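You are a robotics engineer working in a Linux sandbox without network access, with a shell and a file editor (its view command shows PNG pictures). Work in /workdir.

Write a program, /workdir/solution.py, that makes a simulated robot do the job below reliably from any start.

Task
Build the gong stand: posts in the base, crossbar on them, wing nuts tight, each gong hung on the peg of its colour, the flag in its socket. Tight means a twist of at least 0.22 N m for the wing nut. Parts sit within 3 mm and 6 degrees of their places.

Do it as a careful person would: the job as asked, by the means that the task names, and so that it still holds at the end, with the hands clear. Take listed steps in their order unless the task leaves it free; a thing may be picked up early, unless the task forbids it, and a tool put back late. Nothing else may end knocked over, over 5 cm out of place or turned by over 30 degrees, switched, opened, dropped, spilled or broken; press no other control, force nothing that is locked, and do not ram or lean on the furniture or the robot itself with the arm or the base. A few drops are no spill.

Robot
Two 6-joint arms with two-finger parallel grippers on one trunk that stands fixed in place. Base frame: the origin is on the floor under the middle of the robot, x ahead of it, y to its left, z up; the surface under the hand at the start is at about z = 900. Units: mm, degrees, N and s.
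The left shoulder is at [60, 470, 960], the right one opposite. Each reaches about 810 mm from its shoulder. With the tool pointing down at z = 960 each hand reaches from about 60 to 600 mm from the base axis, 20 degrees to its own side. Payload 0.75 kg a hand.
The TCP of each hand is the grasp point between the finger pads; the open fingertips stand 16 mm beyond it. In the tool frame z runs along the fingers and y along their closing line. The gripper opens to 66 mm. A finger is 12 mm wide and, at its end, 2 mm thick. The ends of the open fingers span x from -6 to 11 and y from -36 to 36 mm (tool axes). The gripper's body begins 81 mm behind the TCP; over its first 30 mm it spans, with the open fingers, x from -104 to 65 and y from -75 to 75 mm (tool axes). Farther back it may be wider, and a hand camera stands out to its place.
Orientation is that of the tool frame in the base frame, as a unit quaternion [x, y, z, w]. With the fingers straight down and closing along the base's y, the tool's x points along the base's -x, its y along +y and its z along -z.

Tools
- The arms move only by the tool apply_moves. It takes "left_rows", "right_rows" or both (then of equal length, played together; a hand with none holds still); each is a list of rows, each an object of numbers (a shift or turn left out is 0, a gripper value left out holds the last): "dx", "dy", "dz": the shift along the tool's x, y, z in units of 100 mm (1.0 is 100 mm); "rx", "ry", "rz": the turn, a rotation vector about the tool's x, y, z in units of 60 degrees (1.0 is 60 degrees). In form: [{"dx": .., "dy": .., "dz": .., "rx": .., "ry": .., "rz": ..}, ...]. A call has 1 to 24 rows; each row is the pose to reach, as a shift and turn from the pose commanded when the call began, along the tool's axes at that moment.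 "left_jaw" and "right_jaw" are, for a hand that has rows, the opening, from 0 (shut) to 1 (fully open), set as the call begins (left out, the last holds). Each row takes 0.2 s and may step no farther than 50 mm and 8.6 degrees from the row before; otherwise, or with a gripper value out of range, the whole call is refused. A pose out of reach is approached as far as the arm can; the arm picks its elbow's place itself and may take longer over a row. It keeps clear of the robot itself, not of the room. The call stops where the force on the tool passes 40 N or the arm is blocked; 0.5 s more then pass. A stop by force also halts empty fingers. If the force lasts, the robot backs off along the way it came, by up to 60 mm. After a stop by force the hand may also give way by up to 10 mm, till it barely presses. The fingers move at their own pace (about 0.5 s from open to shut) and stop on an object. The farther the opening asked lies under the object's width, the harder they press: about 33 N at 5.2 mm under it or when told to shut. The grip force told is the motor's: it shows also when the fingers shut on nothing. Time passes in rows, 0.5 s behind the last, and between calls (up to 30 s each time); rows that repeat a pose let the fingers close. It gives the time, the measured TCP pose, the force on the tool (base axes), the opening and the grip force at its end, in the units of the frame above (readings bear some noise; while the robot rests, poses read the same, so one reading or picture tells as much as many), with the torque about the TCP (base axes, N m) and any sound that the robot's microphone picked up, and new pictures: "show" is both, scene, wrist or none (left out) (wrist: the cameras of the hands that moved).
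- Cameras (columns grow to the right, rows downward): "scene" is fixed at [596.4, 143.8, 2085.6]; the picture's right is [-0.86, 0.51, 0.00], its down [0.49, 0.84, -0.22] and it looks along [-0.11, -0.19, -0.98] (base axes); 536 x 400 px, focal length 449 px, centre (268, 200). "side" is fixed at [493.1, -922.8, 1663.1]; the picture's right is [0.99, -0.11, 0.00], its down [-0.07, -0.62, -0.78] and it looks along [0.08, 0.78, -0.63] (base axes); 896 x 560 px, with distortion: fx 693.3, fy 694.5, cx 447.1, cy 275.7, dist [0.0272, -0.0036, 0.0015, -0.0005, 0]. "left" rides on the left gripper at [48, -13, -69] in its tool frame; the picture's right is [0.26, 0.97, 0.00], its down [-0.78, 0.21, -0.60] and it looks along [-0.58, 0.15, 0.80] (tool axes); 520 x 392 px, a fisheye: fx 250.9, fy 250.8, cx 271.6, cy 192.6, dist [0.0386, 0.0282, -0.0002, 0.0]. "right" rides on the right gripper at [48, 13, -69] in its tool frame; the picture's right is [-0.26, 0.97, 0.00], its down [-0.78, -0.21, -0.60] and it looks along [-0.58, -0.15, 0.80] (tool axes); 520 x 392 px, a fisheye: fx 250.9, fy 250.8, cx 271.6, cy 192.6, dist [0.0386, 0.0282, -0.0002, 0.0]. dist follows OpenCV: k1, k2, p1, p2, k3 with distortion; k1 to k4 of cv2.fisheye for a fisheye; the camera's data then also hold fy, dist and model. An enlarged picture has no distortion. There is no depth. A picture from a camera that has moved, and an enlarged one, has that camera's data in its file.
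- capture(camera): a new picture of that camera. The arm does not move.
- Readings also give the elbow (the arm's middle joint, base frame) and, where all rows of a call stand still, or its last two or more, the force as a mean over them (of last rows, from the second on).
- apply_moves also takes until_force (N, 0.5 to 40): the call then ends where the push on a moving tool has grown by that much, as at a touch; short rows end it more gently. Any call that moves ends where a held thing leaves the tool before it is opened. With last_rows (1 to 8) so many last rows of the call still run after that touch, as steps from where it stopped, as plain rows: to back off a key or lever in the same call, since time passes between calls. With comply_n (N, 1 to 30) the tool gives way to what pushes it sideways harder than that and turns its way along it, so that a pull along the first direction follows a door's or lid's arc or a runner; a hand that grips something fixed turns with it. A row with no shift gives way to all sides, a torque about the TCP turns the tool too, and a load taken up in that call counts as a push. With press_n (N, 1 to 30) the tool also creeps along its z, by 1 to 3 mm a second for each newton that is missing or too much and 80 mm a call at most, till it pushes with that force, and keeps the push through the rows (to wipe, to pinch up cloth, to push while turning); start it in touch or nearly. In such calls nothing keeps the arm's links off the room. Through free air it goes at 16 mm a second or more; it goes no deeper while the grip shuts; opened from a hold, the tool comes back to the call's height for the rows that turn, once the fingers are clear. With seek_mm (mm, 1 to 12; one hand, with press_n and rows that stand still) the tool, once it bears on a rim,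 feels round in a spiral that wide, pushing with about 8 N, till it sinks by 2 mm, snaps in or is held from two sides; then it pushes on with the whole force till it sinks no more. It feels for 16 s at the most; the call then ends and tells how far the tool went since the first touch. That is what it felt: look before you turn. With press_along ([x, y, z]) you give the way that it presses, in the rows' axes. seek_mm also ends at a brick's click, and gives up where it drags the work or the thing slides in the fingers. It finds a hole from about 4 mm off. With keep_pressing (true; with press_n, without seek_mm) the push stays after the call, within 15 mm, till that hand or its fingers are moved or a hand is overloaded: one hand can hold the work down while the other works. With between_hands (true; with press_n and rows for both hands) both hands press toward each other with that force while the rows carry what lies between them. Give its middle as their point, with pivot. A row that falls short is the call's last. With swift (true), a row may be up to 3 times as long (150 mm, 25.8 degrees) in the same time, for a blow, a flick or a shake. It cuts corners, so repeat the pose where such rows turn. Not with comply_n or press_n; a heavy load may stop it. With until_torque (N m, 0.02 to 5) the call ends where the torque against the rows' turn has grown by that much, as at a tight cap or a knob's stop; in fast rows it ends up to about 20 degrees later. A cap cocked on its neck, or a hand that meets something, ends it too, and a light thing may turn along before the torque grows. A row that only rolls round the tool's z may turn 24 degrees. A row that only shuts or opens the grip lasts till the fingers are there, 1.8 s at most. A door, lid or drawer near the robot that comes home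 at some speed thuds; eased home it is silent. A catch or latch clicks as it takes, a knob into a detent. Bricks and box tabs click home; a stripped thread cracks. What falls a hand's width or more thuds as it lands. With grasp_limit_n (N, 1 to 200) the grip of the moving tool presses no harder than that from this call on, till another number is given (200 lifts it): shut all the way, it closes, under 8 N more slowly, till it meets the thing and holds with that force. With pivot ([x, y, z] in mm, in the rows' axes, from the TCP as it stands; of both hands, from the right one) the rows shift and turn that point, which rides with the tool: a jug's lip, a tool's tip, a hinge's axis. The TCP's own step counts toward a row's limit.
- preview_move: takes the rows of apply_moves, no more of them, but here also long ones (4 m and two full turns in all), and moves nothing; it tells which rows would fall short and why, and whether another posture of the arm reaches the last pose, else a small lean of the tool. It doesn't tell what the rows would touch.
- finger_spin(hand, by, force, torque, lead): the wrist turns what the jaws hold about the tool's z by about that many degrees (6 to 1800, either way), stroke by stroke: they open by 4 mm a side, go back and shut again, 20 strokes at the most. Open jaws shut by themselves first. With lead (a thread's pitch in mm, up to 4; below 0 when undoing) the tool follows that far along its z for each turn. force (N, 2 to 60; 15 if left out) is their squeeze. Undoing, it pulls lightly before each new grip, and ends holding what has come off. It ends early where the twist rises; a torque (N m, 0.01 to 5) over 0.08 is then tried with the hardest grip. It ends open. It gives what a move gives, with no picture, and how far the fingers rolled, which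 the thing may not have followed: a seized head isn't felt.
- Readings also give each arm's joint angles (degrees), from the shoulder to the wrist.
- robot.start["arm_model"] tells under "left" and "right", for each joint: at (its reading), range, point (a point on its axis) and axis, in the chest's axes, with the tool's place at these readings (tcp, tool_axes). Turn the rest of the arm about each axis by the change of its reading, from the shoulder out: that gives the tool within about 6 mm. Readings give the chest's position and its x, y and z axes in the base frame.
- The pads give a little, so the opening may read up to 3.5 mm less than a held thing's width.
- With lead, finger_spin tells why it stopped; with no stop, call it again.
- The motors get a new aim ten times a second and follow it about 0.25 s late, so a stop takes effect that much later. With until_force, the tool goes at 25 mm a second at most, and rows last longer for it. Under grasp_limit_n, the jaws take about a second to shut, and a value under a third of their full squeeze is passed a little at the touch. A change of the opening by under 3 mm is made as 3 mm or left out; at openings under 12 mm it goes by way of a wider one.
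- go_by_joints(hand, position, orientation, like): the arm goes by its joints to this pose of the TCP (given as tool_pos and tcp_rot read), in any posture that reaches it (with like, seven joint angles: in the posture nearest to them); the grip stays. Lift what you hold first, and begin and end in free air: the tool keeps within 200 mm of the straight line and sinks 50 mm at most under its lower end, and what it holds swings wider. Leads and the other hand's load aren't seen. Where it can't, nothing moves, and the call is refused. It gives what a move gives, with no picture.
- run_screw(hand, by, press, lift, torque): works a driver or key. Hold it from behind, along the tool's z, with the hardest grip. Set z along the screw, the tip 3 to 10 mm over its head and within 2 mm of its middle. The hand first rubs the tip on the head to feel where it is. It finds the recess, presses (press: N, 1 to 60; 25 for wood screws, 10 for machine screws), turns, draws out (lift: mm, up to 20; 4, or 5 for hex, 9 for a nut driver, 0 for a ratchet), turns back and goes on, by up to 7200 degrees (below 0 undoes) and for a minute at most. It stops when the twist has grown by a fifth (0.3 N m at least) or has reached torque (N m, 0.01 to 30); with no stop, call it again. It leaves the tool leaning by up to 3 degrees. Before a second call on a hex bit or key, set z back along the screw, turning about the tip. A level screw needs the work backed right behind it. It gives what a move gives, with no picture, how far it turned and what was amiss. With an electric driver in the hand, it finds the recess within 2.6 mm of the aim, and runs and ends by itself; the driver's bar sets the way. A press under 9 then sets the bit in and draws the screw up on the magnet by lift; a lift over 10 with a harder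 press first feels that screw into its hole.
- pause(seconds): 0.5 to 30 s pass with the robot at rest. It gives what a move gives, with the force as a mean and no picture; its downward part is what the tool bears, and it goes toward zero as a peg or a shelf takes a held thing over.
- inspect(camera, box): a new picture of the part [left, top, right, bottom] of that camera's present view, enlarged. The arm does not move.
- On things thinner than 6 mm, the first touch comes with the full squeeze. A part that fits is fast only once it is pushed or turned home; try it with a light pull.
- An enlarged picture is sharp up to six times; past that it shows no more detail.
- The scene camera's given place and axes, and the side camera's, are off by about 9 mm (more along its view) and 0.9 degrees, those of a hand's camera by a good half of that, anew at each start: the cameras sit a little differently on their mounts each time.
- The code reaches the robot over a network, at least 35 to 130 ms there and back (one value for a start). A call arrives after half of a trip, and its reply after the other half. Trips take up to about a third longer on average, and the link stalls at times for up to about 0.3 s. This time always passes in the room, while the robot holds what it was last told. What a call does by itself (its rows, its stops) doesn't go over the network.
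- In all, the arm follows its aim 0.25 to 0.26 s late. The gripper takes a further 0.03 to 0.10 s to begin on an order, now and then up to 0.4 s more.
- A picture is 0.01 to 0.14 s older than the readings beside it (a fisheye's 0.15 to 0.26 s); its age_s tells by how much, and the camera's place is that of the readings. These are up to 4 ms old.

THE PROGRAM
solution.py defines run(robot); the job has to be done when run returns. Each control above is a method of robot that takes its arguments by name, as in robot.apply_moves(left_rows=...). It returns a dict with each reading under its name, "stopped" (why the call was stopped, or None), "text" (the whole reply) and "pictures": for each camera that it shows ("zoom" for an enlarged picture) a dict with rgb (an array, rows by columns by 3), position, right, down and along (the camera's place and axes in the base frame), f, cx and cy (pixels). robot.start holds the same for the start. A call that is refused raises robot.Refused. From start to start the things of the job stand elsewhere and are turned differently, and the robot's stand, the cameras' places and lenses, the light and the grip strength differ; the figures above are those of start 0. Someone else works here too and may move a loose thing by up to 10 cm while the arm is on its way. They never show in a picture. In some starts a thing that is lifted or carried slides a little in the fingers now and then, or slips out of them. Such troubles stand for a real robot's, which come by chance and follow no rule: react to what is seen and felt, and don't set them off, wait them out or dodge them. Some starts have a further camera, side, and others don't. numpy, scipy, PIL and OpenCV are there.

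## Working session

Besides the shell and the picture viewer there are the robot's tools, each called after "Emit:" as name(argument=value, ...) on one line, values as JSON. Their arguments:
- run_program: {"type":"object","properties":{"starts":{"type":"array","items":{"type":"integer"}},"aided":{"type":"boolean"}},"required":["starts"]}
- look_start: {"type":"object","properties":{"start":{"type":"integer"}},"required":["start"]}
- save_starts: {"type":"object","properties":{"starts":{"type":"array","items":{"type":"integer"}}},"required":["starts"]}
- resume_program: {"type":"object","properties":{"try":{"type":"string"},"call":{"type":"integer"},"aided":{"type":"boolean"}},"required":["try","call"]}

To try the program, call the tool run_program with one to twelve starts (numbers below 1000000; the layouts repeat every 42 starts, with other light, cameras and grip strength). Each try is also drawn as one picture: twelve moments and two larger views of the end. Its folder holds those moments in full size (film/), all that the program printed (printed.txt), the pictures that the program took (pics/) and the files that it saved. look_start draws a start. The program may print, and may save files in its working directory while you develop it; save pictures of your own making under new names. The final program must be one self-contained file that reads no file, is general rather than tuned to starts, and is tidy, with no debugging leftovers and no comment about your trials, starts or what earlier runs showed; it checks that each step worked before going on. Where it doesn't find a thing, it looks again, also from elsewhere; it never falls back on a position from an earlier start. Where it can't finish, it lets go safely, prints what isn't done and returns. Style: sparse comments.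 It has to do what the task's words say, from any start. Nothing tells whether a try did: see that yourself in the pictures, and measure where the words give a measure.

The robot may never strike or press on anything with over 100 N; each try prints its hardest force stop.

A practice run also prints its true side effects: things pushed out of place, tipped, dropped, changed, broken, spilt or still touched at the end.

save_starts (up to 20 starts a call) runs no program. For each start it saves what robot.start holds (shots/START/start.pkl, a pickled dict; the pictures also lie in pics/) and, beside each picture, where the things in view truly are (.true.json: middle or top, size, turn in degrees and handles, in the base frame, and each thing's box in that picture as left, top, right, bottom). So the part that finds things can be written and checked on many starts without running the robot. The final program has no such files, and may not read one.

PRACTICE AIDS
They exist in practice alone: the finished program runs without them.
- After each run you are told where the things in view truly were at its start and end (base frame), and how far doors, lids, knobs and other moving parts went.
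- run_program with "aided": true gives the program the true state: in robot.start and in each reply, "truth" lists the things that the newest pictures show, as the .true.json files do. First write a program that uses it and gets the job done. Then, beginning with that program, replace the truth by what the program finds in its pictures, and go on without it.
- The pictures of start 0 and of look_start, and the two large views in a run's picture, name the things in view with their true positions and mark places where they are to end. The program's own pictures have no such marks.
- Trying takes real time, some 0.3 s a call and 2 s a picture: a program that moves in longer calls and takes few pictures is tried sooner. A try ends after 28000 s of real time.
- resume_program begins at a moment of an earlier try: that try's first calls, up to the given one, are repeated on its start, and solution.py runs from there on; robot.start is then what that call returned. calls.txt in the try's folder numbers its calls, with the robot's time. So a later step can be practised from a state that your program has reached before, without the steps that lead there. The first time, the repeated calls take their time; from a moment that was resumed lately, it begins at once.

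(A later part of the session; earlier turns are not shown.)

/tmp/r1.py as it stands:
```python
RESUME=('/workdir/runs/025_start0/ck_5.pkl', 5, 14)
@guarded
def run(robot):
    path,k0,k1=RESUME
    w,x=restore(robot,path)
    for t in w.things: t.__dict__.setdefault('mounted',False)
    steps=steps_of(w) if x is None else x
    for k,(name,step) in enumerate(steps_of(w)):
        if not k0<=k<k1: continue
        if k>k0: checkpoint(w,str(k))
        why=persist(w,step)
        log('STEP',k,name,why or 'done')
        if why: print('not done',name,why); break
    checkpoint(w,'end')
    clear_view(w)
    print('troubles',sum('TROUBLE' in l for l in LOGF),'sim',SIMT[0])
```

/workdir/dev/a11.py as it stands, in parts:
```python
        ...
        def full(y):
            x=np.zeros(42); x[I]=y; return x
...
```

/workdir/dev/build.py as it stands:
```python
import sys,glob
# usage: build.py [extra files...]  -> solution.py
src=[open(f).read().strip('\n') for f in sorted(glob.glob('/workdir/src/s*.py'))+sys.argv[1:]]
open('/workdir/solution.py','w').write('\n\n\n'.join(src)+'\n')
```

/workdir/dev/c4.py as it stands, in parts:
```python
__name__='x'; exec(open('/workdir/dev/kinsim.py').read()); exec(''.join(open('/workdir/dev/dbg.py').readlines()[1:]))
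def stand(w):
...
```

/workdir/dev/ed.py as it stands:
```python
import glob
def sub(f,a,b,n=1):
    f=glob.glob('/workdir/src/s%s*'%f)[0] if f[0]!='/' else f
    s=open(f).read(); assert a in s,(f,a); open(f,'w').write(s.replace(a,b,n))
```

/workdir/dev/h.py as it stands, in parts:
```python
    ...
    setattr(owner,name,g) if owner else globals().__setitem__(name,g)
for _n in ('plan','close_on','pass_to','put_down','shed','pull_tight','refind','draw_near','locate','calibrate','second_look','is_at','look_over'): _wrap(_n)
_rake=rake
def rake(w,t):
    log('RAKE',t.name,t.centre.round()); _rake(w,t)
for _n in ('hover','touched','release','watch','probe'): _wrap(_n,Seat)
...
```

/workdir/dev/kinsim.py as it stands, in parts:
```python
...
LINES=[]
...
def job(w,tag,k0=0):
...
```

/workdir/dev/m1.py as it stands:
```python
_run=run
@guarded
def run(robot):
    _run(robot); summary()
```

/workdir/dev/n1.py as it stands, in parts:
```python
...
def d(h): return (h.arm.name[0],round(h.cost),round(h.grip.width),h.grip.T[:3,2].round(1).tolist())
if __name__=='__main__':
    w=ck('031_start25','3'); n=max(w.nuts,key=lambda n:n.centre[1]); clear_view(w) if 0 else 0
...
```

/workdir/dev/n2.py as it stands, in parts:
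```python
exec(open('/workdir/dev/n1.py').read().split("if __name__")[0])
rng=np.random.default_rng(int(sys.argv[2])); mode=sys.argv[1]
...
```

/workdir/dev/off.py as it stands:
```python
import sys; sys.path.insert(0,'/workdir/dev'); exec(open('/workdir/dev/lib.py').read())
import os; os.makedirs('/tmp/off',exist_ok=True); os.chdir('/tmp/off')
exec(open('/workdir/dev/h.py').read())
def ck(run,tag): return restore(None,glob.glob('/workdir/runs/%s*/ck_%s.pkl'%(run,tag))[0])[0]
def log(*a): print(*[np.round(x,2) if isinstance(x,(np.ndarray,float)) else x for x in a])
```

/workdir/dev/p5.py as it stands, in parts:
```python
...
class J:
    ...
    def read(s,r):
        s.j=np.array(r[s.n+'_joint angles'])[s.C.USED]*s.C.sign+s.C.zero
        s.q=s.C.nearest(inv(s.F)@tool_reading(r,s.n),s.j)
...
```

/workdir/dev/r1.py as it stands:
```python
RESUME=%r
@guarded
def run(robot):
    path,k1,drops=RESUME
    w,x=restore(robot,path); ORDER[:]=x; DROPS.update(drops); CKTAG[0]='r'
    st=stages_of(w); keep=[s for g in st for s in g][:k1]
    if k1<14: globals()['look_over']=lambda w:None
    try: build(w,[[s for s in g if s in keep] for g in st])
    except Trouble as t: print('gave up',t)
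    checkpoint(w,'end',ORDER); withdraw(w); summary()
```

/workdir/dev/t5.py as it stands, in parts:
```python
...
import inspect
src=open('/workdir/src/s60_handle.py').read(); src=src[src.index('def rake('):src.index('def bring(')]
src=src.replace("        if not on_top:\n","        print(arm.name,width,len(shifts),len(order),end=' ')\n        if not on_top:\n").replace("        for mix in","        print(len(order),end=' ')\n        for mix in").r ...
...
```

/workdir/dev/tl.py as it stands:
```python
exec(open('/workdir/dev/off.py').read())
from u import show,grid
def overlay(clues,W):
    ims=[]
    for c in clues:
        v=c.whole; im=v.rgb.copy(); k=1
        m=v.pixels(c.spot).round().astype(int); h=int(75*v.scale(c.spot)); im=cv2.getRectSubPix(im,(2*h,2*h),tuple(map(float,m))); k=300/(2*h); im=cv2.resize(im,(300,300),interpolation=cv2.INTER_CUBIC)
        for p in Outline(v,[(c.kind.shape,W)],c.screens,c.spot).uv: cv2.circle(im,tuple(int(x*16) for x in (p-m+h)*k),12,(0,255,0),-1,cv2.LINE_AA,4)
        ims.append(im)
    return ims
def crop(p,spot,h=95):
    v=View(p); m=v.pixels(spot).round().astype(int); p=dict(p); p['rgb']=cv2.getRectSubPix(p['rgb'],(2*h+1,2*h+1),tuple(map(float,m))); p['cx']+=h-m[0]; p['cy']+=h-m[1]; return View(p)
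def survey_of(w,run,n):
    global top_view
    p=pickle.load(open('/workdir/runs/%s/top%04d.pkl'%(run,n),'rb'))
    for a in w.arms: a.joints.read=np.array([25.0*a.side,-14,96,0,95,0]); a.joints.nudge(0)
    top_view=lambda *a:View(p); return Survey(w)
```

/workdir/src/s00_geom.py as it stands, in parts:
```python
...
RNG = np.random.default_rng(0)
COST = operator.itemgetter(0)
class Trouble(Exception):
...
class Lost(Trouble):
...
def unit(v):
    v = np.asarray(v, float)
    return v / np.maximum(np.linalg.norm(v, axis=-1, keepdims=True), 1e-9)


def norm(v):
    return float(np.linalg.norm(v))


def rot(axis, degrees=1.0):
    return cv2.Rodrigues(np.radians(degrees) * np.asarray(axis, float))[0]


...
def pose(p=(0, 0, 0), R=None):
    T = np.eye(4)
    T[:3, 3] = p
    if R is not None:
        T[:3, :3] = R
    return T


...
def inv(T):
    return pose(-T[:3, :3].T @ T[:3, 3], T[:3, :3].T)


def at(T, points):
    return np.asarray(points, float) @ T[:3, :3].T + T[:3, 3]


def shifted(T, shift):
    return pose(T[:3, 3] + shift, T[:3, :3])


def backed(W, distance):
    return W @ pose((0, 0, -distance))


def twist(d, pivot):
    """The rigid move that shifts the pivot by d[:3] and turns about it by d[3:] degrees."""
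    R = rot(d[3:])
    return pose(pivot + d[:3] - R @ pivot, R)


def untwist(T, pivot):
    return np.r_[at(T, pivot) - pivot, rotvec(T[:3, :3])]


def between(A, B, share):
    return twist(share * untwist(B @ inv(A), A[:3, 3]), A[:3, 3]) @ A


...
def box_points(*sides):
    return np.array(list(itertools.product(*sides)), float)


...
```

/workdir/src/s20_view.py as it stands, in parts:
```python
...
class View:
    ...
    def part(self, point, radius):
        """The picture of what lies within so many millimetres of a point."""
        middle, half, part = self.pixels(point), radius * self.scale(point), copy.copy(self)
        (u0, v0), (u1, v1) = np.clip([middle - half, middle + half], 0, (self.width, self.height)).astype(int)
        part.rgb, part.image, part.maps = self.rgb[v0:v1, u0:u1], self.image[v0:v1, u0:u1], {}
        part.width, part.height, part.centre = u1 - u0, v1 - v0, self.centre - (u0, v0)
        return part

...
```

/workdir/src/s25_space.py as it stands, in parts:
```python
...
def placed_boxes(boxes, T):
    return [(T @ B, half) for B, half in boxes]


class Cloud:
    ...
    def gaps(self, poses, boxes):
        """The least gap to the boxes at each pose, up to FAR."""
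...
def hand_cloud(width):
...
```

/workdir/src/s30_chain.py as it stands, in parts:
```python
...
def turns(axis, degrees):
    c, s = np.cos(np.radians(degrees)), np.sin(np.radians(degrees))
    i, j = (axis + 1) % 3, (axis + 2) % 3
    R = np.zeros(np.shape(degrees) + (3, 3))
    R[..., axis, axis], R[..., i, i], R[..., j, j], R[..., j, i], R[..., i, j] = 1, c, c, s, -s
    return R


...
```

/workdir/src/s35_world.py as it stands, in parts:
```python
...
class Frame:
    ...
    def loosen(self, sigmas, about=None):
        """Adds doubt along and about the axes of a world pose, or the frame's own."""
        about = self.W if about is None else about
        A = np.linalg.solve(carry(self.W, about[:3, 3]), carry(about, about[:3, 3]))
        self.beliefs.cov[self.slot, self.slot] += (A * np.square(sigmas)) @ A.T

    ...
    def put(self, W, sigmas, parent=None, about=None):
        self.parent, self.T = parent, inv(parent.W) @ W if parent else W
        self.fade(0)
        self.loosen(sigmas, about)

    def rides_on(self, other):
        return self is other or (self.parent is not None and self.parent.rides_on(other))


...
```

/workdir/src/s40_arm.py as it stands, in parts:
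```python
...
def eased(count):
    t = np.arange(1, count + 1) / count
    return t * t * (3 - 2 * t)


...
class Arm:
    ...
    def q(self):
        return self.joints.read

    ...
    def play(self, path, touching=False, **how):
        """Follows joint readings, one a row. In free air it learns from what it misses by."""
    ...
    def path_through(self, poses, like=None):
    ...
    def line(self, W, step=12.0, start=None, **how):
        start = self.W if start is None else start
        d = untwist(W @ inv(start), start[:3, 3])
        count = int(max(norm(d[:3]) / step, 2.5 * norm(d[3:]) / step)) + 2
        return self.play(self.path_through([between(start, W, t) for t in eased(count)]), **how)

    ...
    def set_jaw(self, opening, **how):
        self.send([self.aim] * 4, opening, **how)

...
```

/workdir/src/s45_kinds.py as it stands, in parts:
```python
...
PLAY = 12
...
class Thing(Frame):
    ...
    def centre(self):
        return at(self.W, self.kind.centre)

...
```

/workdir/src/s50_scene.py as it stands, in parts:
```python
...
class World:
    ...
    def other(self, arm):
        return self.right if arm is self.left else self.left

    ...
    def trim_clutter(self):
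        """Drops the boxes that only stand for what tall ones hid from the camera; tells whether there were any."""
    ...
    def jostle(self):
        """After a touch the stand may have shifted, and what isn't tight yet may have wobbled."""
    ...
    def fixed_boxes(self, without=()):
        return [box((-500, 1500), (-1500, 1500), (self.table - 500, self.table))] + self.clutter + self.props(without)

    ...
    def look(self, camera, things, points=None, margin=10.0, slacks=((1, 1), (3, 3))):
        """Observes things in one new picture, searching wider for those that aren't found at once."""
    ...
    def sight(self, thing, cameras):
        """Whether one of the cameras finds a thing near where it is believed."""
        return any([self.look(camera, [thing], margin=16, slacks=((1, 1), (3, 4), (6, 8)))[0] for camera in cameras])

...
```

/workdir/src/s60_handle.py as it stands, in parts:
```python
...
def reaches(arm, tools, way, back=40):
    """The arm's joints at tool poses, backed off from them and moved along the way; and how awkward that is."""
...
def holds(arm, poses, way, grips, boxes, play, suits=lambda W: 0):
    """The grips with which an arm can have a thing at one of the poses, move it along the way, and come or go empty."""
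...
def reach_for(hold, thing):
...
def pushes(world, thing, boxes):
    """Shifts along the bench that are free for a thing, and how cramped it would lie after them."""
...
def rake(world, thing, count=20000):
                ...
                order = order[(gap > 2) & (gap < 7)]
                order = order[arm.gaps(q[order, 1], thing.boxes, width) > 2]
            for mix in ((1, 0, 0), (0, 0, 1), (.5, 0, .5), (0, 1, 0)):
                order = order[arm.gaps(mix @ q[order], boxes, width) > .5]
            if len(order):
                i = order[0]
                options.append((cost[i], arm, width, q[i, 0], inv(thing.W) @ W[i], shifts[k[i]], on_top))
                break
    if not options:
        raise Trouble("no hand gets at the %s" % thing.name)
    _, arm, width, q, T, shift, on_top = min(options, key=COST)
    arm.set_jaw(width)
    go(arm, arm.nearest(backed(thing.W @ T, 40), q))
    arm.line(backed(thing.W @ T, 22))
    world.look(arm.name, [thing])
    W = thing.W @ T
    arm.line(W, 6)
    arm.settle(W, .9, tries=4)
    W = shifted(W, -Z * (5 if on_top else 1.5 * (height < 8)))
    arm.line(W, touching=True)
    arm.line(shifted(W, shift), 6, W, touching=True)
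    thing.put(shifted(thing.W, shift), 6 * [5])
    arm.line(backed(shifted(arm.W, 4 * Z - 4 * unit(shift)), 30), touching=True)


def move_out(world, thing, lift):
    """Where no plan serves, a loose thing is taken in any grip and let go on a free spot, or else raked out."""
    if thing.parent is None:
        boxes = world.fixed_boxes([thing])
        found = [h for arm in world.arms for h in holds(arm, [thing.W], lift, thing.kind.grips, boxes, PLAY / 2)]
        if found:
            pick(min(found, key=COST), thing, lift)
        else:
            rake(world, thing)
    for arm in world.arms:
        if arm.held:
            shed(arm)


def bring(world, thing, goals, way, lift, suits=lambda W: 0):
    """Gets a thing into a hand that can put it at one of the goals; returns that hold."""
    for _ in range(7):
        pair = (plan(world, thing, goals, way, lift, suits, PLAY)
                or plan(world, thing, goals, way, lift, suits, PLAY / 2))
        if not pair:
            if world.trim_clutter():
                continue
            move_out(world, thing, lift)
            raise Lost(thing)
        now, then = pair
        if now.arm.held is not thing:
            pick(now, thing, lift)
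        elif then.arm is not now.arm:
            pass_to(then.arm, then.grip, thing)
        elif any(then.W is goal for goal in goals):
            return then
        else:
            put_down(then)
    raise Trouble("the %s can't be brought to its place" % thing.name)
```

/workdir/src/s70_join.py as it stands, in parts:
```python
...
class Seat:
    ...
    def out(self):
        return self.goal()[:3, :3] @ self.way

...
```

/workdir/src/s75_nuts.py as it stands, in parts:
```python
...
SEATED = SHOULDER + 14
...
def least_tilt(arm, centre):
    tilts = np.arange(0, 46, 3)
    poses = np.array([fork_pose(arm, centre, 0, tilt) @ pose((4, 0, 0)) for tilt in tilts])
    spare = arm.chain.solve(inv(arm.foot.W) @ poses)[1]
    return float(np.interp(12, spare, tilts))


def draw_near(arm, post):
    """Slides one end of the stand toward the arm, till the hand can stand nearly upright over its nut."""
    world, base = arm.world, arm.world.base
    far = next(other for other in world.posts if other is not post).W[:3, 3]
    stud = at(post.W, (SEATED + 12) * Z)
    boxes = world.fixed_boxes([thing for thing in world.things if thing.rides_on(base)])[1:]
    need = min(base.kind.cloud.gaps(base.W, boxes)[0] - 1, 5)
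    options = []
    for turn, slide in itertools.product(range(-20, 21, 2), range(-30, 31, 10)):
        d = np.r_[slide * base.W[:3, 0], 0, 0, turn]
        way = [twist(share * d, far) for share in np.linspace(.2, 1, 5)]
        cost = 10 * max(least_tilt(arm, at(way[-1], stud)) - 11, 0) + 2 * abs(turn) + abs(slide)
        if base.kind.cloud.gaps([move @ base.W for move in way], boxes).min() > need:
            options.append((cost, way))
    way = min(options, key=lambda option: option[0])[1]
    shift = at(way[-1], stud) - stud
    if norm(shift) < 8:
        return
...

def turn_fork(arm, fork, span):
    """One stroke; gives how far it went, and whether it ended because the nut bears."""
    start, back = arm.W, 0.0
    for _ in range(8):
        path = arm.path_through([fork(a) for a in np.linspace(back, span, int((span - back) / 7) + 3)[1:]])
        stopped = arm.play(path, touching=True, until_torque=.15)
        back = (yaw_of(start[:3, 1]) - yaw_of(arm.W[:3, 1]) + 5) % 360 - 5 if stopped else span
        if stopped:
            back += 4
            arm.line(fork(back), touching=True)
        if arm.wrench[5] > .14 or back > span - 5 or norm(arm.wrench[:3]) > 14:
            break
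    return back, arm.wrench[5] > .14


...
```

```bash
cd /workdir/dev; export OMP_NUM_THREADS=1 OPENBLAS_NUM_THREADS=1 PYTHONPATH=.:$PYTHONPATH; cat > n3.py <<'E'
exec(open('/workdir/dev/n1.py').read().split("if __name__")[0])
w=ck('043_start133','3'); thing=n=w.nuts[0]
n.put(pose((544,172,900),rot(Z,-121)),6*[.3]); w.trim_clutter()
boxes, points = w.fixed_boxes([thing]), at(thing.W, thing.kind.points)
shifts, cramped = pushes(w, thing, boxes[1:]); arm=w.left
floor, height = points[:, 2].min(), np.ptp(points[:, 2]); count=60000
for width in (0,14):
  for up in (4,9,14):
    k = RNG.integers(len(shifts), size=count)
    ahead, W = unit(shifts[k]), np.tile(np.eye(4), (count, 1, 1))
    lean, towards, roll = RNG.uniform((0, 0, 0), (80, 360, 360), (count, 3)).T
    W[:, :3, :3] = turns(2, towards) @ turns(1, 180 - lean) @ turns(2, roll)
    tips = box_points((-.3, 9.4), (-width / 2 - 2.6, width / 2 + 2.6), [16]) @ W[:, :3, :3].swapaxes(1, 2)
    lowest = tips[np.arange(count), tips[..., 2].argmin(1)]
    W[:, :3, 3] = thing.centre - ahead * RNG.uniform(6, thing.kind.size / 2 + 10, (count, 1)) - tips.mean(1)
    W[:, 2, 3] = floor + up - lowest[:, 2]
    both, costs = reaches(arm, W, shifts[k]); q=both[np.arange(count), costs.argmin(1)]
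    o=np.flatnonzero(np.isfinite(costs.min(1))); r=[len(o)]
    gap = hand_cloud(width).gaps(W[o], thing.boxes); o=o[(gap>2)&(gap<7)]; r.append(len(o))
    o = o[arm.gaps(q[o, 1], thing.boxes, width) > 2]; r.append(len(o))
    g=arm.gaps(q[o,0],boxes,width); print('best gap',np.sort(g)[-3:].round(1))
    for mix in ((1, 0, 0), (0, 0, 1), (.5, 0, .5), (0, 1, 0)):
        o = o[arm.gaps(mix @ q[o], boxes, width) > .5]; r.append(len(o))
    print(width,up,r,lean[o][:8].round())
# which things block the grips
for drop in ([],[t for t in w.things if t.rides_on(w.base)],[t for t in w.things if t.rides_on(w.gong_holder)],list(w.gongs.values())):
    b=w.fixed_boxes([n]+drop); print(len(drop),len(holds(arm,[n.W],35*Z,n.kind.grips,b,12)),len(holds(arm,[n.W],35*Z,n.kind.grips,b,6)))
b0=w.base.W.copy()
for s in (20,40,60):
    w.base.T=shifted(b0,-s*Y); b=w.fixed_boxes([n]); print(s,len(holds(arm,[n.W],35*Z,n.kind.grips,b,12)),len(holds(arm,[n.W],35*Z,n.kind.grips,b,6)))
E
python3 n3.py 2>&1 | cut -c1-300
```

```text
best gap [0.7 1.6 4.2]
0 4 [23937, 2115, 2115, 3, 0, 0, 0] []
best gap [3.1 3.1 4.1]
0 9 [23722, 2973, 2973, 8, 1, 0, 0] []
best gap [1.4 2.3 2.3]
0 14 [23307, 4117, 4117, 10, 2, 0, 0] []
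best gap [-1.5 -1.   0.8]
14 4 [23770, 1353, 1353, 1, 0, 0, 0] []
best gap [1.8 2.5 3.6]
14 9 [23437, 2218, 2218, 5, 0, 0, 0] []
best gap [3.3 4.1 5. ]
14 14 [23163, 3424, 3424, 10, 2, 0, 0] []
0 0 0
5 36 41
7 9 12
6 6 8
20 4 4
40 14 17
60 26 32
```

```bash
cd /workdir/dev; export OMP_NUM_THREADS=1 OPENBLAS_NUM_THREADS=1 PYTHONPATH=.:$PYTHONPATH; python3 - <<'E'
from ed import sub
src=open('/workdir/src/s75_nuts.py').read()
old=src[src.index('def draw_near'):src.index('def turn_fork')]
sub('75',old,'''def draw_near(arm, post):
    """Slides one end of the stand toward the arm, till the hand can stand nearly upright over its nut."""
    stud = at(post.W, (SEATED + 12) * Z)
    move = min(((effort + 10 * max(least_tilt(arm, at(move, stud)) - 11, 0), move)
                for effort, move in stand_moves(arm.world, post, 30)), key=COST)[1]
    if norm(at(move, stud) - stud) >= 8 and not drag_stand(arm, post, move):
        raise Trouble("no grip to draw the stand near")


''')
sub('60','''    if not options:
        raise Trouble("no hand gets at the %s" % thing.name)
''','''    if not options:
        return False
''')
sub('60','''    arm.line(backed(shifted(arm.W, 4 * Z - 4 * unit(shift)), 30), touching=True)

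''','''    arm.line(backed(shifted(arm.W, 4 * Z - 4 * unit(shift)), 30), touching=True)
    return True


def stand_moves(world, post, farthest):
    """Free moves of the stand by a post, each a slide along it and a turn about its other end, with their effort."""
    base = world.base
    far = at(base.W, at(inv(base.W), post.W[:3, 3]) * (-1, 1, 1))
    boxes = world.fixed_boxes([thing for thing in world.things if thing.rides_on(base)])[1:]
    need = min(base.kind.cloud.gaps(base.W, boxes)[0] - 1, 5)
    for turn, slide in itertools.product(range(-20, 21, 2), range(-farthest, farthest + 1, 10)):
        way = [twist(share * np.r_[slide * base.W[:3, 0], 0, 0, turn], far) for share in np.linspace(.2, 1, 5)]
        if base.kind.cloud.gaps([move @ base.W for move in way], boxes).min() > need:
            yield 2 * abs(turn) + abs(slide), way[-1]


def drag_stand(arm, post, move):
    """Moves the stand by a grip low on a post; tells whether there is such a grip."""
    world, base, handle = arm.world, arm.world.base, post.centre
    grips = [grip for grip in post.kind.grips if at(grip.T, (4.5, 0, 9))[2] < 70]
    found = holds(arm, [post.W], at(move, handle) - handle, grips, world.fixed_boxes([post]), PLAY)
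    if not found:
        return False
    reach_for(min(found, key=lambda h: h.cost + at(h.grip.T, (4.5, 0, 9))[2] / 3), post)
    start = arm.W
    arm.play(arm.path_through([between(start, move @ start, t) for t in eased(12)]), touching=True)
    arm.set_jaw(arm.width + PLAY)
    base.T = twist(untwist(arm.W @ inv(start), handle) * (1, 1, 0, 0, 0, 1), handle) @ base.T
    base.loosen((3, 3, 0, 0, 0, 3), pose(handle))
    arm.line(backed(arm.W, 45))
    world.jostle()
    if not world.sight(base, ("scene", arm.name)):
        raise Lost(base)
    if world.bar.mounted:
        world.look("scene", [world.bar])
    world.look(arm.name, [base, post])
    return True


def make_room(world, thing, lift):
    """Slides the stand away from a thing that lies too close to it for a hand; tells whether that can be done."""
    stand = [other for other in world.things if other.found and other.rides_on(world.base)]
    boxes, options = world.fixed_boxes([thing] + stand), []
    wanted = [h for arm in world.arms for h in holds(arm, [thing.W], lift, thing.kind.grips, boxes, PLAY)]
    for post in (post for post in world.posts if post.mounted):
        for effort, move in stand_moves(world, post, 80):
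            moved = [b for part in stand for b in placed_boxes(part.boxes, move)]
            gaps = [h.arm.gaps([h.q], moved, h.grip.width + PLAY)[0] for h in wanted[:12]]
            if max(gaps, default=0) > 4:
                options.append((effort - 4 * np.sum(np.clip(gaps, 0, 8)), post, move))
    return any(drag_stand(arm, post, move) for _, post, move in sorted(options, key=COST)[:20]
               for arm in sorted(world.arms, key=lambda arm: norm(post.centre - arm.stand[:3, 3])))

''')
sub('60','''        else:
            rake(world, thing)
    for arm in world.arms:''','''        elif not rake(world, thing) and not make_room(world, thing, lift):
            raise Trouble("no hand gets at the %s" % thing.name)
    for arm in world.arms:''')
sub('60','''or else raked out."""''','''or else got into the open."""''')
E
cat tl.py | cut -c1-200; sed -i "s/log('RAKE',t.name,t.centre.round()); _rake(w,t)/log('RAKE',t.name,t.centre.round()); return _rake(w,t)/; s/'refind','draw_near',/'refind','draw_near','make_room',/" h.py; grep -n "make_room\|return _rake" h.py | cut -c1-120
```

```text
exec(open('/workdir/dev/off.py').read())
from u import show,grid
def overlay(clues,W):
    ims=[]
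    for c in clues:
        v=c.whole; im=v.rgb.copy(); k=1
        m=v.pixels(c.spot).round().astype(int); h=int(75*v.scale(c.spot)); im=cv2.getRectSubPix(im,(2*h,2*h),tuple(map(float,m))); k=300/(2*h); im=cv2.resize(im,(300,300),interpolation=cv2.INTER_CUBIC
        for p in Outline(v,[(c.kind.shape,W)],c.screens,c.spot).uv: cv2.circle(im,tuple(int(x*16) for x in (p-m+h)*k),12,(0,255,0),-1,cv2.LINE_AA,4)
        ims.append(im)
    return ims
def crop(p,spot,h=95):
    v=View(p); m=v.pixels(spot).round().astype(int); p=dict(p); p['rgb']=cv2.getRectSubPix(p['rgb'],(2*h+1,2*h+1),tuple(map(float,m))); p['cx']+=h-m[0]; p['cy']+=h-m[1]; return View(p)
def survey_of(w,run,n):
    global top_view
    p=pickle.load(open('/workdir/runs/%s/top%04d.pkl'%(run,n),'rb'))
    for a in w.arms: a.joints.read=np.array([25.0*a.side,-14,96,0,95,0]); a.joints.nudge(0)
    top_view=lambda *a:View(p); return Survey(w)
108:for _n in ('plan','close_on','pass_to','put_down','shed','pull_tight','refind','draw_near','make_room','locate','cal
111:    log('RAKE',t.name,t.centre.round()); return _rake(w,t)
```

```bash
cd /workdir/dev; export OMP_NUM_THREADS=1 OPENBLAS_NUM_THREADS=1 PYTHONPATH=.:$PYTHONPATH; python3 - <<'E'
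from ed import sub
src=open('/workdir/src/s60_handle.py').read()
old=src[src.index('def make_room'):src.index('def move_out')]
sub('60',old,'''def make_room(world, thing, lift):
    """Slides the stand away from a thing that lies too close beside it for a hand; tells whether that can be done."""
    stand, options = [other for other in world.things if other.found and other.rides_on(world.base)], []
    beside = (np.abs(at(inv(world.base.W), thing.centre)) > world.base.kind.points.max(0))[:2].any()
    for arm in world.arms if beside else ():
        wanted = holds(arm, [thing.W], lift, thing.kind.grips, world.fixed_boxes([thing] + stand), PLAY)[:50]
        for post in (post for post in world.posts if post.mounted and wanted):
            for effort, move in stand_moves(world, post, 80):
                moved = [b for part in stand for b in placed_boxes(part.boxes, move)]
                gaps = arm.gaps(np.array([h.q for h in wanted]), moved, max(h.grip.width for h in wanted) + PLAY)
                if gaps.max() > 6:
                    options.append((effort - 2 * np.sort(gaps.clip(0))[-4:].sum(), post, move))
    return any(drag_stand(arm, post, move) for _, post, move in sorted(options, key=COST)[:40]
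               for arm in sorted(world.arms, key=lambda arm: norm(post.centre - arm.stand[:3, 3])))


''')
E
cat > n4.py <<'E'
import sys
src=open('/workdir/dev/kinsim.py').read().split("if __name__")[0]
exec(src)
refind=lambda w,t:setattr(t,'found',True)
w=ck('043_start133','3'); n=w.nuts[0]
n.put(pose((544,172,900),rot(Z,-121)),6*[.3])
_ds=drag_stand
def drag_stand(arm,post,move):
    r=_ds(arm,post,move); print('drag',arm.name,post.centre.round(),untwist(move,w.base.centre).round(),r,flush=True); return r
ORDER[:]=[]; job(w,'133')
print('\n'.join(l[:150] for l in LINES if 'make_room' in l or 'TROUBLE' in l))
E
timeout 550 python3 n4.py 2>&1 | tail -20 | cut -c1-300
```

```text
drag left [541. 134. 977.] [ 32.  -6.   0.   0.   0. -14.] False
drag right [541. 134. 977.] [ 32.  -6.   0.   0.   0. -14.] False
drag left [541. 134. 977.] [ 23.  -4.   0.   0.   0. -10.] False
drag right [541. 134. 977.] [ 23.  -4.   0.   0.   0. -10.] False
drag left [541. 134. 977.] [ 27. -15.   0.   0.   0. -12.] False
drag right [541. 134. 977.] [ 27. -15.   0.   0.   0. -12.] False
drag left [548. 103. 977.] [  2. -30.   0.   0.   0.  -2.] True
drag left [482. 102. 977.] [-32.  -8.   0.   0.   0.  14.] True
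133 3k[ wing nut is not where it was thought to be bring<fetc] 5d 7h 9h 11h | cpu 50 move 567 base 43 12
make_room 4.5s  wing nut  True [544. 172. 911.]
TROUBLE Lost the wing nut is not where it was thought to be bring<fetch<start_nut<attempt 
```

```bash
cd /workdir/dev; export OMP_NUM_THREADS=1 OPENBLAS_NUM_THREADS=1 PYTHONPATH=.:$PYTHONPATH; python3 - <<'E'
from ed import sub
sub('60','''                if gaps.max() > 6:
                    options.append((effort - 2 * np.sort(gaps.clip(0))[-4:].sum(), post, move))''','''                away = max((at(move, post.centre) - post.centre)[0], 0)
                if gaps.max() > 6:
                    options.append((effort + 2 * away - 2 * np.sort(gaps.clip(0))[-4:].sum(), post, move))''')
E
cat > n5.py <<'E'
# MC: where can a fallen thing be got at?  n5.py kind step seed runs...
exec(open('/workdir/dev/n1.py').read().split("if __name__")[0])
kind,tag=sys.argv[1:3]; rng=np.random.default_rng(int(sys.argv[3]))
class Done(Exception): pass
def _sj(*a,**k): raise Done
Arm.set_jaw=_sj
_mr=make_room.__closure__[[c.cell_contents.__name__ if callable(c.cell_contents) else '' for c in make_room.__closure__].index('make_room')].cell_contents
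for run in sys.argv[4:]:
    w=ck(run,tag); w.trim_clutter(); out=[]; bx=w.base.centre; full=w.rim[:-1]
    n={'nut':w.nuts[0],'flag':w.flag,'post':w.posts[1]}.get(kind) or next(g for g in w.gongs.values() if not g.mounted)
    for k in range(24):
        while 1:
            boxes=w.fixed_boxes([n])[1:]
            p=np.r_[bx[:2]+rng.normal(size=2)*(70,60)+(-25,rng.uniform(-170,170)),900]
            ri=rng.choice(len(n.kind.rests),p=(.45,.1,.05,.4)) if kind=='nut' else 0
            W=pose(p,rot(Z,rng.uniform(0,360)))@n.kind.rests[ri]
            if n.kind.cloud.gaps(W,boxes)[0]>.5 and -(full[:,:2]@p[:2]+full[:,2]).max()>10: break
        n.put(W,6*[.3]); n.found=True; n.mounted=False; boxes=w.fixed_boxes([n])
        if any(holds(a,[n.W],35*Z,n.kind.grips,boxes,6) for a in w.arms): out.append('.'); continue
        try: _rake(w,n); r=None
        except Done: r='R'
        if not r:
            try: _mr(w,n,35*Z); r='NONE'
            except Done: r='room'
        out.append(r+('(%d,%d)'%tuple(at(inv(w.base.W),p)[[1,0]]*np.sign(w.base.W[0,1])) if r!='R' else ''))
    print(run,bx[:2].round(),*out,flush=True)
E
(timeout 560 python3 n5.py nut 3 1 043_start128 043_start129 043_start130 043_start131 > /tmp/a.txt 2>&1 &); timeout 560 python3 n5.py nut 3 2 043_start133 043_start134 043_start135 042_start110 > /tmp/b.txt 2>&1; sleep 15; cat /tmp/a.txt /tmp/b.txt | cut -c1-400
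```

```text
043_start128 [554.  16.] . room(-31,-169) . NONE(59,80) NONE(23,-168) . . . . . . . room(106,-33) . . . . NONE(75,35) . . . . . .
043_start129 [514. -43.] . . R . room(39,-171) . . . . R . . . . . room(15,-171) . . NONE(52,200) . . . NONE(74,-140) room(49,174)
043_start130 [556.  43.] . . room(57,-88) . R . . . . . NONE(63,55) room(59,39) . R . R room(105,-131) . . . NONE(61,22) . NONE(121,-130) NONE(56,13)
043_start131 [512. -74.] . . . . . . . . . . . . . . NONE(101,-47) . room(63,83) room(70,17) R . NONE(82,-78) . . .
043_start133 [532.  -1.] . room(16,-190) . R . room(61,107) . . . . . room(10,-167) . . . . . room(64,-92) R . . . . .
043_start134 [422. -54.] room(76,-10) . R . . R . . NONE(88,1) . . . . . . room(19,-167) . . . . room(76,-184) . room(74,49) .
043_start135 [505.  51.] . . . NONE(62,113) . . . . . . . . . . . . . . . . . . . .
Traceback (most recent call last):
  File "/workdir/dev/n5.py", line 9, in <module>
    w=ck(run,tag); w.trim_clutter(); out=[]; bx=w.base.centre; full=w.rim[:-1]
  File "<string>", line 4, in ck
IndexError: list index out of range
```

```bash
cd /workdir; cd dev; export OMP_NUM_THREADS=1 OPENBLAS_NUM_THREADS=1 PYTHONPATH=.:$PYTHONPATH; python3 - <<'E'
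s=open('n5.py').read()
s=s.replace("""            except Done: r='room'
""","""            except Done: r='room'
            if r=='NONE':
                stand=[o for o in w.things if o.found and o.rides_on(w.base)]
                H=[h for a in w.arms for h in holds(a,[n.W],35*Z,n.kind.grips,w.fixed_boxes([n]+stand),PLAY)]
                def ok(move):
                    moved=[b for part in stand for b in placed_boxes(part.boxes,move)]
                    if w.base.kind.cloud.gaps(move@w.base.W,w.fixed_boxes(stand)[1:])[0]<2: return 'x'
                    return max([0]+[int(a.gaps(np.array([h.q for h in H if h.arm is a]),moved,47).max()) for a in w.arms if any(h.arm is a for h in H)])
                print('   ',p.round(),ri,'free holds',len(H),'fwd',[ok(pose(-d*X)) for d in (50,80,110)],'turn',[[ok(twist(np.r_[0,0,0,0,0,s*t],q.W[:3,3])) for t in (20,30,40)] for q,s in zip(sorted(w.posts,key=lambda q:q.centre[1]),(1,-1))])
""")
open('n6.py','w').write(s)
E
(timeout 560 python3 n6.py nut 3 1 043_start128 043_start129 043_start130 043_start131 > /tmp/a.txt 2>&1 &); timeout 560 python3 n6.py nut 3 2 043_start133 043_start134 043_start135 043_start132 > /tmp/b.txt 2>&1; sleep 25; cat /tmp/a.txt /tmp/b.txt | grep -v '^043' | cut -c1-200
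```

```text
    [614. -65. 900.] 3 free holds 2 fwd [0, 0, 0] turn [[0, 0, 0], [0, 0, 11]]
    [575. 184. 900.] 0 free holds 0 fwd [0, 0, 0] turn [[0, 0, 0], [0, 0, 0]]
    [629. -19. 900.] 3 free holds 0 fwd [0, 0, 0] turn [[0, 0, 0], [0, 0, 0]]
    [ 560. -245.  900.] 3 free holds 0 fwd [0, 0, 0] turn [[0, 0, 0], [0, 0, 0]]
    [593.  95. 900.] 0 free holds 6 fwd [0, 0, 0] turn [[0, 13, 15], [0, 0, 0]]
    [626.  -2. 900.] 3 free holds 0 fwd [0, 0, 0] turn [[0, 0, 0], [0, 0, 0]]
    [619.  30. 900.] 3 free holds 0 fwd [0, 0, 0] turn [[0, 0, 0], [0, 0, 0]]
    [656. 190. 900.] 3 free holds 0 fwd [0, 0, 0] turn [[0, 0, 0], [0, 0, 0]]
    [614.  38. 900.] 3 free holds 0 fwd [0, 0, 0] turn [[0, 0, 0], [0, 0, 0]]
    [613. -25. 900.] 0 free holds 4 fwd [0, 0, 0] turn [[0, 0, 0], [0, 0, 0]]
    [593.   6. 900.] 0 free holds 9 fwd [0, 0, 0] turn [[1, 15, 15], [0, 9, 15]]
    [511. -52. 900.] 3 free holds 0 fwd [0, 0, 0] turn [[0, 0, 0], [0, 0, 0]]
    [568. -63. 900.] 3 free holds 3 fwd [0, 0, 2] turn [[0, 0, 0], ['x', 15, 15]]
    [622. 192. 900.] 3 free holds 0 fwd [0, 0, 0] turn [[0, 0, 0], [0, 0, 0]]
    [637. -68. 900.] 0 free holds 0 fwd [0, 0, 0] turn [[0, 0, 0], [0, 0, 0]]
    [653. -37. 900.] 0 free holds 0 fwd [0, 0, 0] turn [[0, 0, 0], [0, 0, 0]]
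    [630. -32. 900.] 1 free holds 0 fwd [0, 0, 0] turn [[0, 0, 0], [0, 0, 0]]
```

```bash
cd /workdir/dev; cat res.py; sed -n '328,340p' ../runs/043_start133/calls.txt | cut -c1-140; grep -n CHECKPOINT ../runs/043_start133/log.txt
```

```text
import sys,glob,os
# usage: res.py run tag k1 [drops dict]
run,tag,k1=sys.argv[1:4]
p=glob.glob('/workdir/runs/%s*/ck_%s.pkl'%(run,tag))[0]
open('/tmp/r1.py','w').write(open('/workdir/dev/r1.py').read().replace('%r',repr((p,int(k1),eval(sys.argv[4]) if len(sys.argv)>4 else {})),1))
os.system('cd /workdir/dev; python3 build.py h.py /tmp/r1.py')
print(os.path.basename(os.path.dirname(p)),[l for l in open(os.path.dirname(p)+'/log.txt') if 'CHECKPOINT '+tag+' ' in l])
328 607.7 s inspect
329 608.0 s inspect
330 613.0 s apply_moves
331 613.1 s inspect
332 618.8 s apply_moves
333 622.4 s apply_moves
334 622.5 s inspect
335 634.5 s apply_moves
336 637.7 s apply_moves
337 637.8 s inspect
338 669.1 s apply_moves
339 674.6 s apply_moves
340 675.6 s apply_moves
110:[73 184/233] CHECKPOINT 0 call 73 rss 382
145:[133 299/331] CHECKPOINT 1 call 133 rss 382
185:[184 365/401] CHECKPOINT 2 call 184 rss 382
255:[264 471/526] CHECKPOINT 3 call 264 rss 382
350:[380 736/896] CHECKPOINT 3 call 380 rss 445
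```

```bash
cd /workdir/dev; export PYTHONPATH=.:$PYTHONPATH; cat r1.py; python3 res.py 043_start133 3 7
```

```text
RESUME=%r
@guarded
def run(robot):
    path,k1,drops=RESUME
    w,x=restore(robot,path); ORDER[:]=x; DROPS.update(drops); CKTAG[0]='r'
    st=stages_of(w); keep=[s for g in st for s in g][:k1]
    if k1<14: globals()['look_over']=lambda w:None
    try: build(w,[[s for s in g if s in keep] for g in st])
    except Trouble as t: print('gave up',t)
    checkpoint(w,'end',ORDER); withdraw(w); summary()
043_start133 ['[264 471/526] CHECKPOINT 3 call 264 rss 382\n', '[380 736/896] CHECKPOINT 3 call 380 rss 445\n']
```

Emit:
resume_program(try="043_start133", call=380)

```text
start 133: the program ran to its end; ended at 1504 s after 444 calls; force stops 0; side effects: none; picture: runs/044_start133/film.png
truly, at the start (base frame, mm): gong stand base middle [541.0, 8.0, 917.0], turned -93.0 degrees; square post middle [530.0, -251.0, 974.0], turned -65.0 degrees; square post middle [552.0, -296.0, 974.0], turned -65.0 degrees; white gong middle [495.0, 313.0, 942.0], turned -95.0 degrees; yellow gong middle [566.0, 248.0, 940.0], turned -95.0 degrees; orange gong middle [576.0, 363.0, 938.0], turned -95.0 degrees; red gong middle [501.0, 370.0, 936.0], turned -95.0 degrees; green gong middle [571.0, 306.0, 935.0], turned -95.0 degrees; blue gong middle [490.0, 255.0, 933.0], turned -95.0 degrees; crossbar middle [452.0, 10.0, 914.0], turned -90.0 degrees; wind flag middle [580.0, -356.0, 942.0], turned -65.0 degrees; wing nut middle [416.0, -196.0, 908.0], turned -168.0 degrees; wing nut middle [392.0, -102.0, 908.0], turned 74.0 degrees; slotted gong holder middle [533.0, 309.0, 908.0], turned -95.0 degrees; post holder middle [552.0, -296.0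, 912.0], turned -65.0 degrees; wax tin lid middle [675.0, -120.0, 919.0], turned -90.0 degrees
truly, at the end (base frame, mm): gong stand base middle [508.0, -11.0, 917.0], turned -87.0 degrees; square post middle [502.0, 124.0, 977.0], turned -179.0 degrees; square post middle [515.0, -145.0, 977.0], turned 0.0 degrees; white gong middle [495.0, 313.0, 942.0], turned -95.0 degrees; yellow gong middle [566.0, 248.0, 940.0], turned -95.0 degrees; orange gong middle [576.0, 363.0, 938.0], turned -95.0 degrees; red gong middle [501.0, 370.0, 936.0], turned -95.0 degrees; green gong middle [571.0, 306.0, 935.0], turned -95.0 degrees; blue gong middle [490.0, 255.0, 933.0], turned -95.0 degrees; crossbar middle [495.0, -11.0, 1034.0], turned -87.0 degrees; wind flag middle [580.0, -356.0, 942.0], turned -64.0 degrees; wing nut middle [515.0, -146.0, 1045.0], turned 166.0 degrees; wing nut middle [502.0, 124.0, 1045.0], turned -127.0 degrees; slotted gong holder middle [533.0, 309.0, 908.0], turned -95.0 degrees; post holder middle [551.0, -297.0, 912.0], turned -64.0 degrees; hex key middle [675.0, 580.0, 902.0], turned -70.0 degrees
truly, parts that move: top store unit drawer slides from 0 (shut) to 475 (open) mm: 0 at the start, 0 to 0 on the way, 0 at the end
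troubles [('Lost the wing nut is not where it was though', 1)] sim 1503.5
calls 824 real 1433
```

```bash
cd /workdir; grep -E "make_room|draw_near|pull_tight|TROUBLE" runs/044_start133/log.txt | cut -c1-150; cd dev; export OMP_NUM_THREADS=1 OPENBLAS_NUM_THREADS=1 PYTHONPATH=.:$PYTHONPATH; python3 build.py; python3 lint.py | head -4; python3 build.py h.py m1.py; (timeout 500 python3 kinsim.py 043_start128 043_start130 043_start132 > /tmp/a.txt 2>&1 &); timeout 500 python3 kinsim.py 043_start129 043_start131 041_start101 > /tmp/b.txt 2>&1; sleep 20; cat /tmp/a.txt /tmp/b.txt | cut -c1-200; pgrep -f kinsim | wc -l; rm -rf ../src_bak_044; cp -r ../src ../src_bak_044
```

```text
[402 782/598] make_room 42.5s  wing nut  True [545. 172. 911.]
[402 782/598] TROUBLE Lost the wing nut is not where it was thought to be bring<fetch<start_nut<attempt 
[491 933/757] draw_near 29.6s left post None [498. 120. 976.]
[640 1197/1049] pull_tight 3 0.57 16.9 [-1.3   1.8   6.8  -0.2   0.37  0.57]
[666 1228/1082] draw_near 28.3s right post None [ 510. -152.  977.]
[816 1483/1417] pull_tight 12 0.42 16.9 [ 0.6   2.7   7.2  -0.3   0.33  0.42]
unused []
undefined set()
lines 3013 long []
over120 0
043_start128 0h 2h 3r 5d 6d 7h 11h | cpu 83 move 785 base 56 4
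043_start130 0h 2h 3r 6d | cpu 59 move 702 base 51 20
043_start129 2h 5d 7h 9h 11h | cpu 83 move 763 base 24 10
043_start131 2h 3r 5d 7h 9h 10h 11h 12h | cpu 107 move 842 base 46 20
Traceback (most recent call last):
  File "/workdir/dev/kinsim.py", line 72, in <module>
    job(ck(s,'0') if '_' in s else world_of(int(s)),s)
        ~~^^^^^^^
  File "<string>", line 4, in ck
IndexError: list index out of range
2
```

```bash
sleep 45; cat /tmp/a.txt | cut -c1-200; pgrep -fa kinsim.py | cut -c1-80; cd /workdir; tail -3 solution.py
```

```text
043_start128 0h 2h 3r 5d 6d 7h 11h | cpu 83 move 785 base 56 4
043_start130 0h 2h 3r 6d | cpu 59 move 702 base 51 20
043_start132 0h 2h 3r 5d 6d 7h 11h | cpu 69 move 797 base 70 2
@guarded
def run(robot):
    _run(robot); summary()
```

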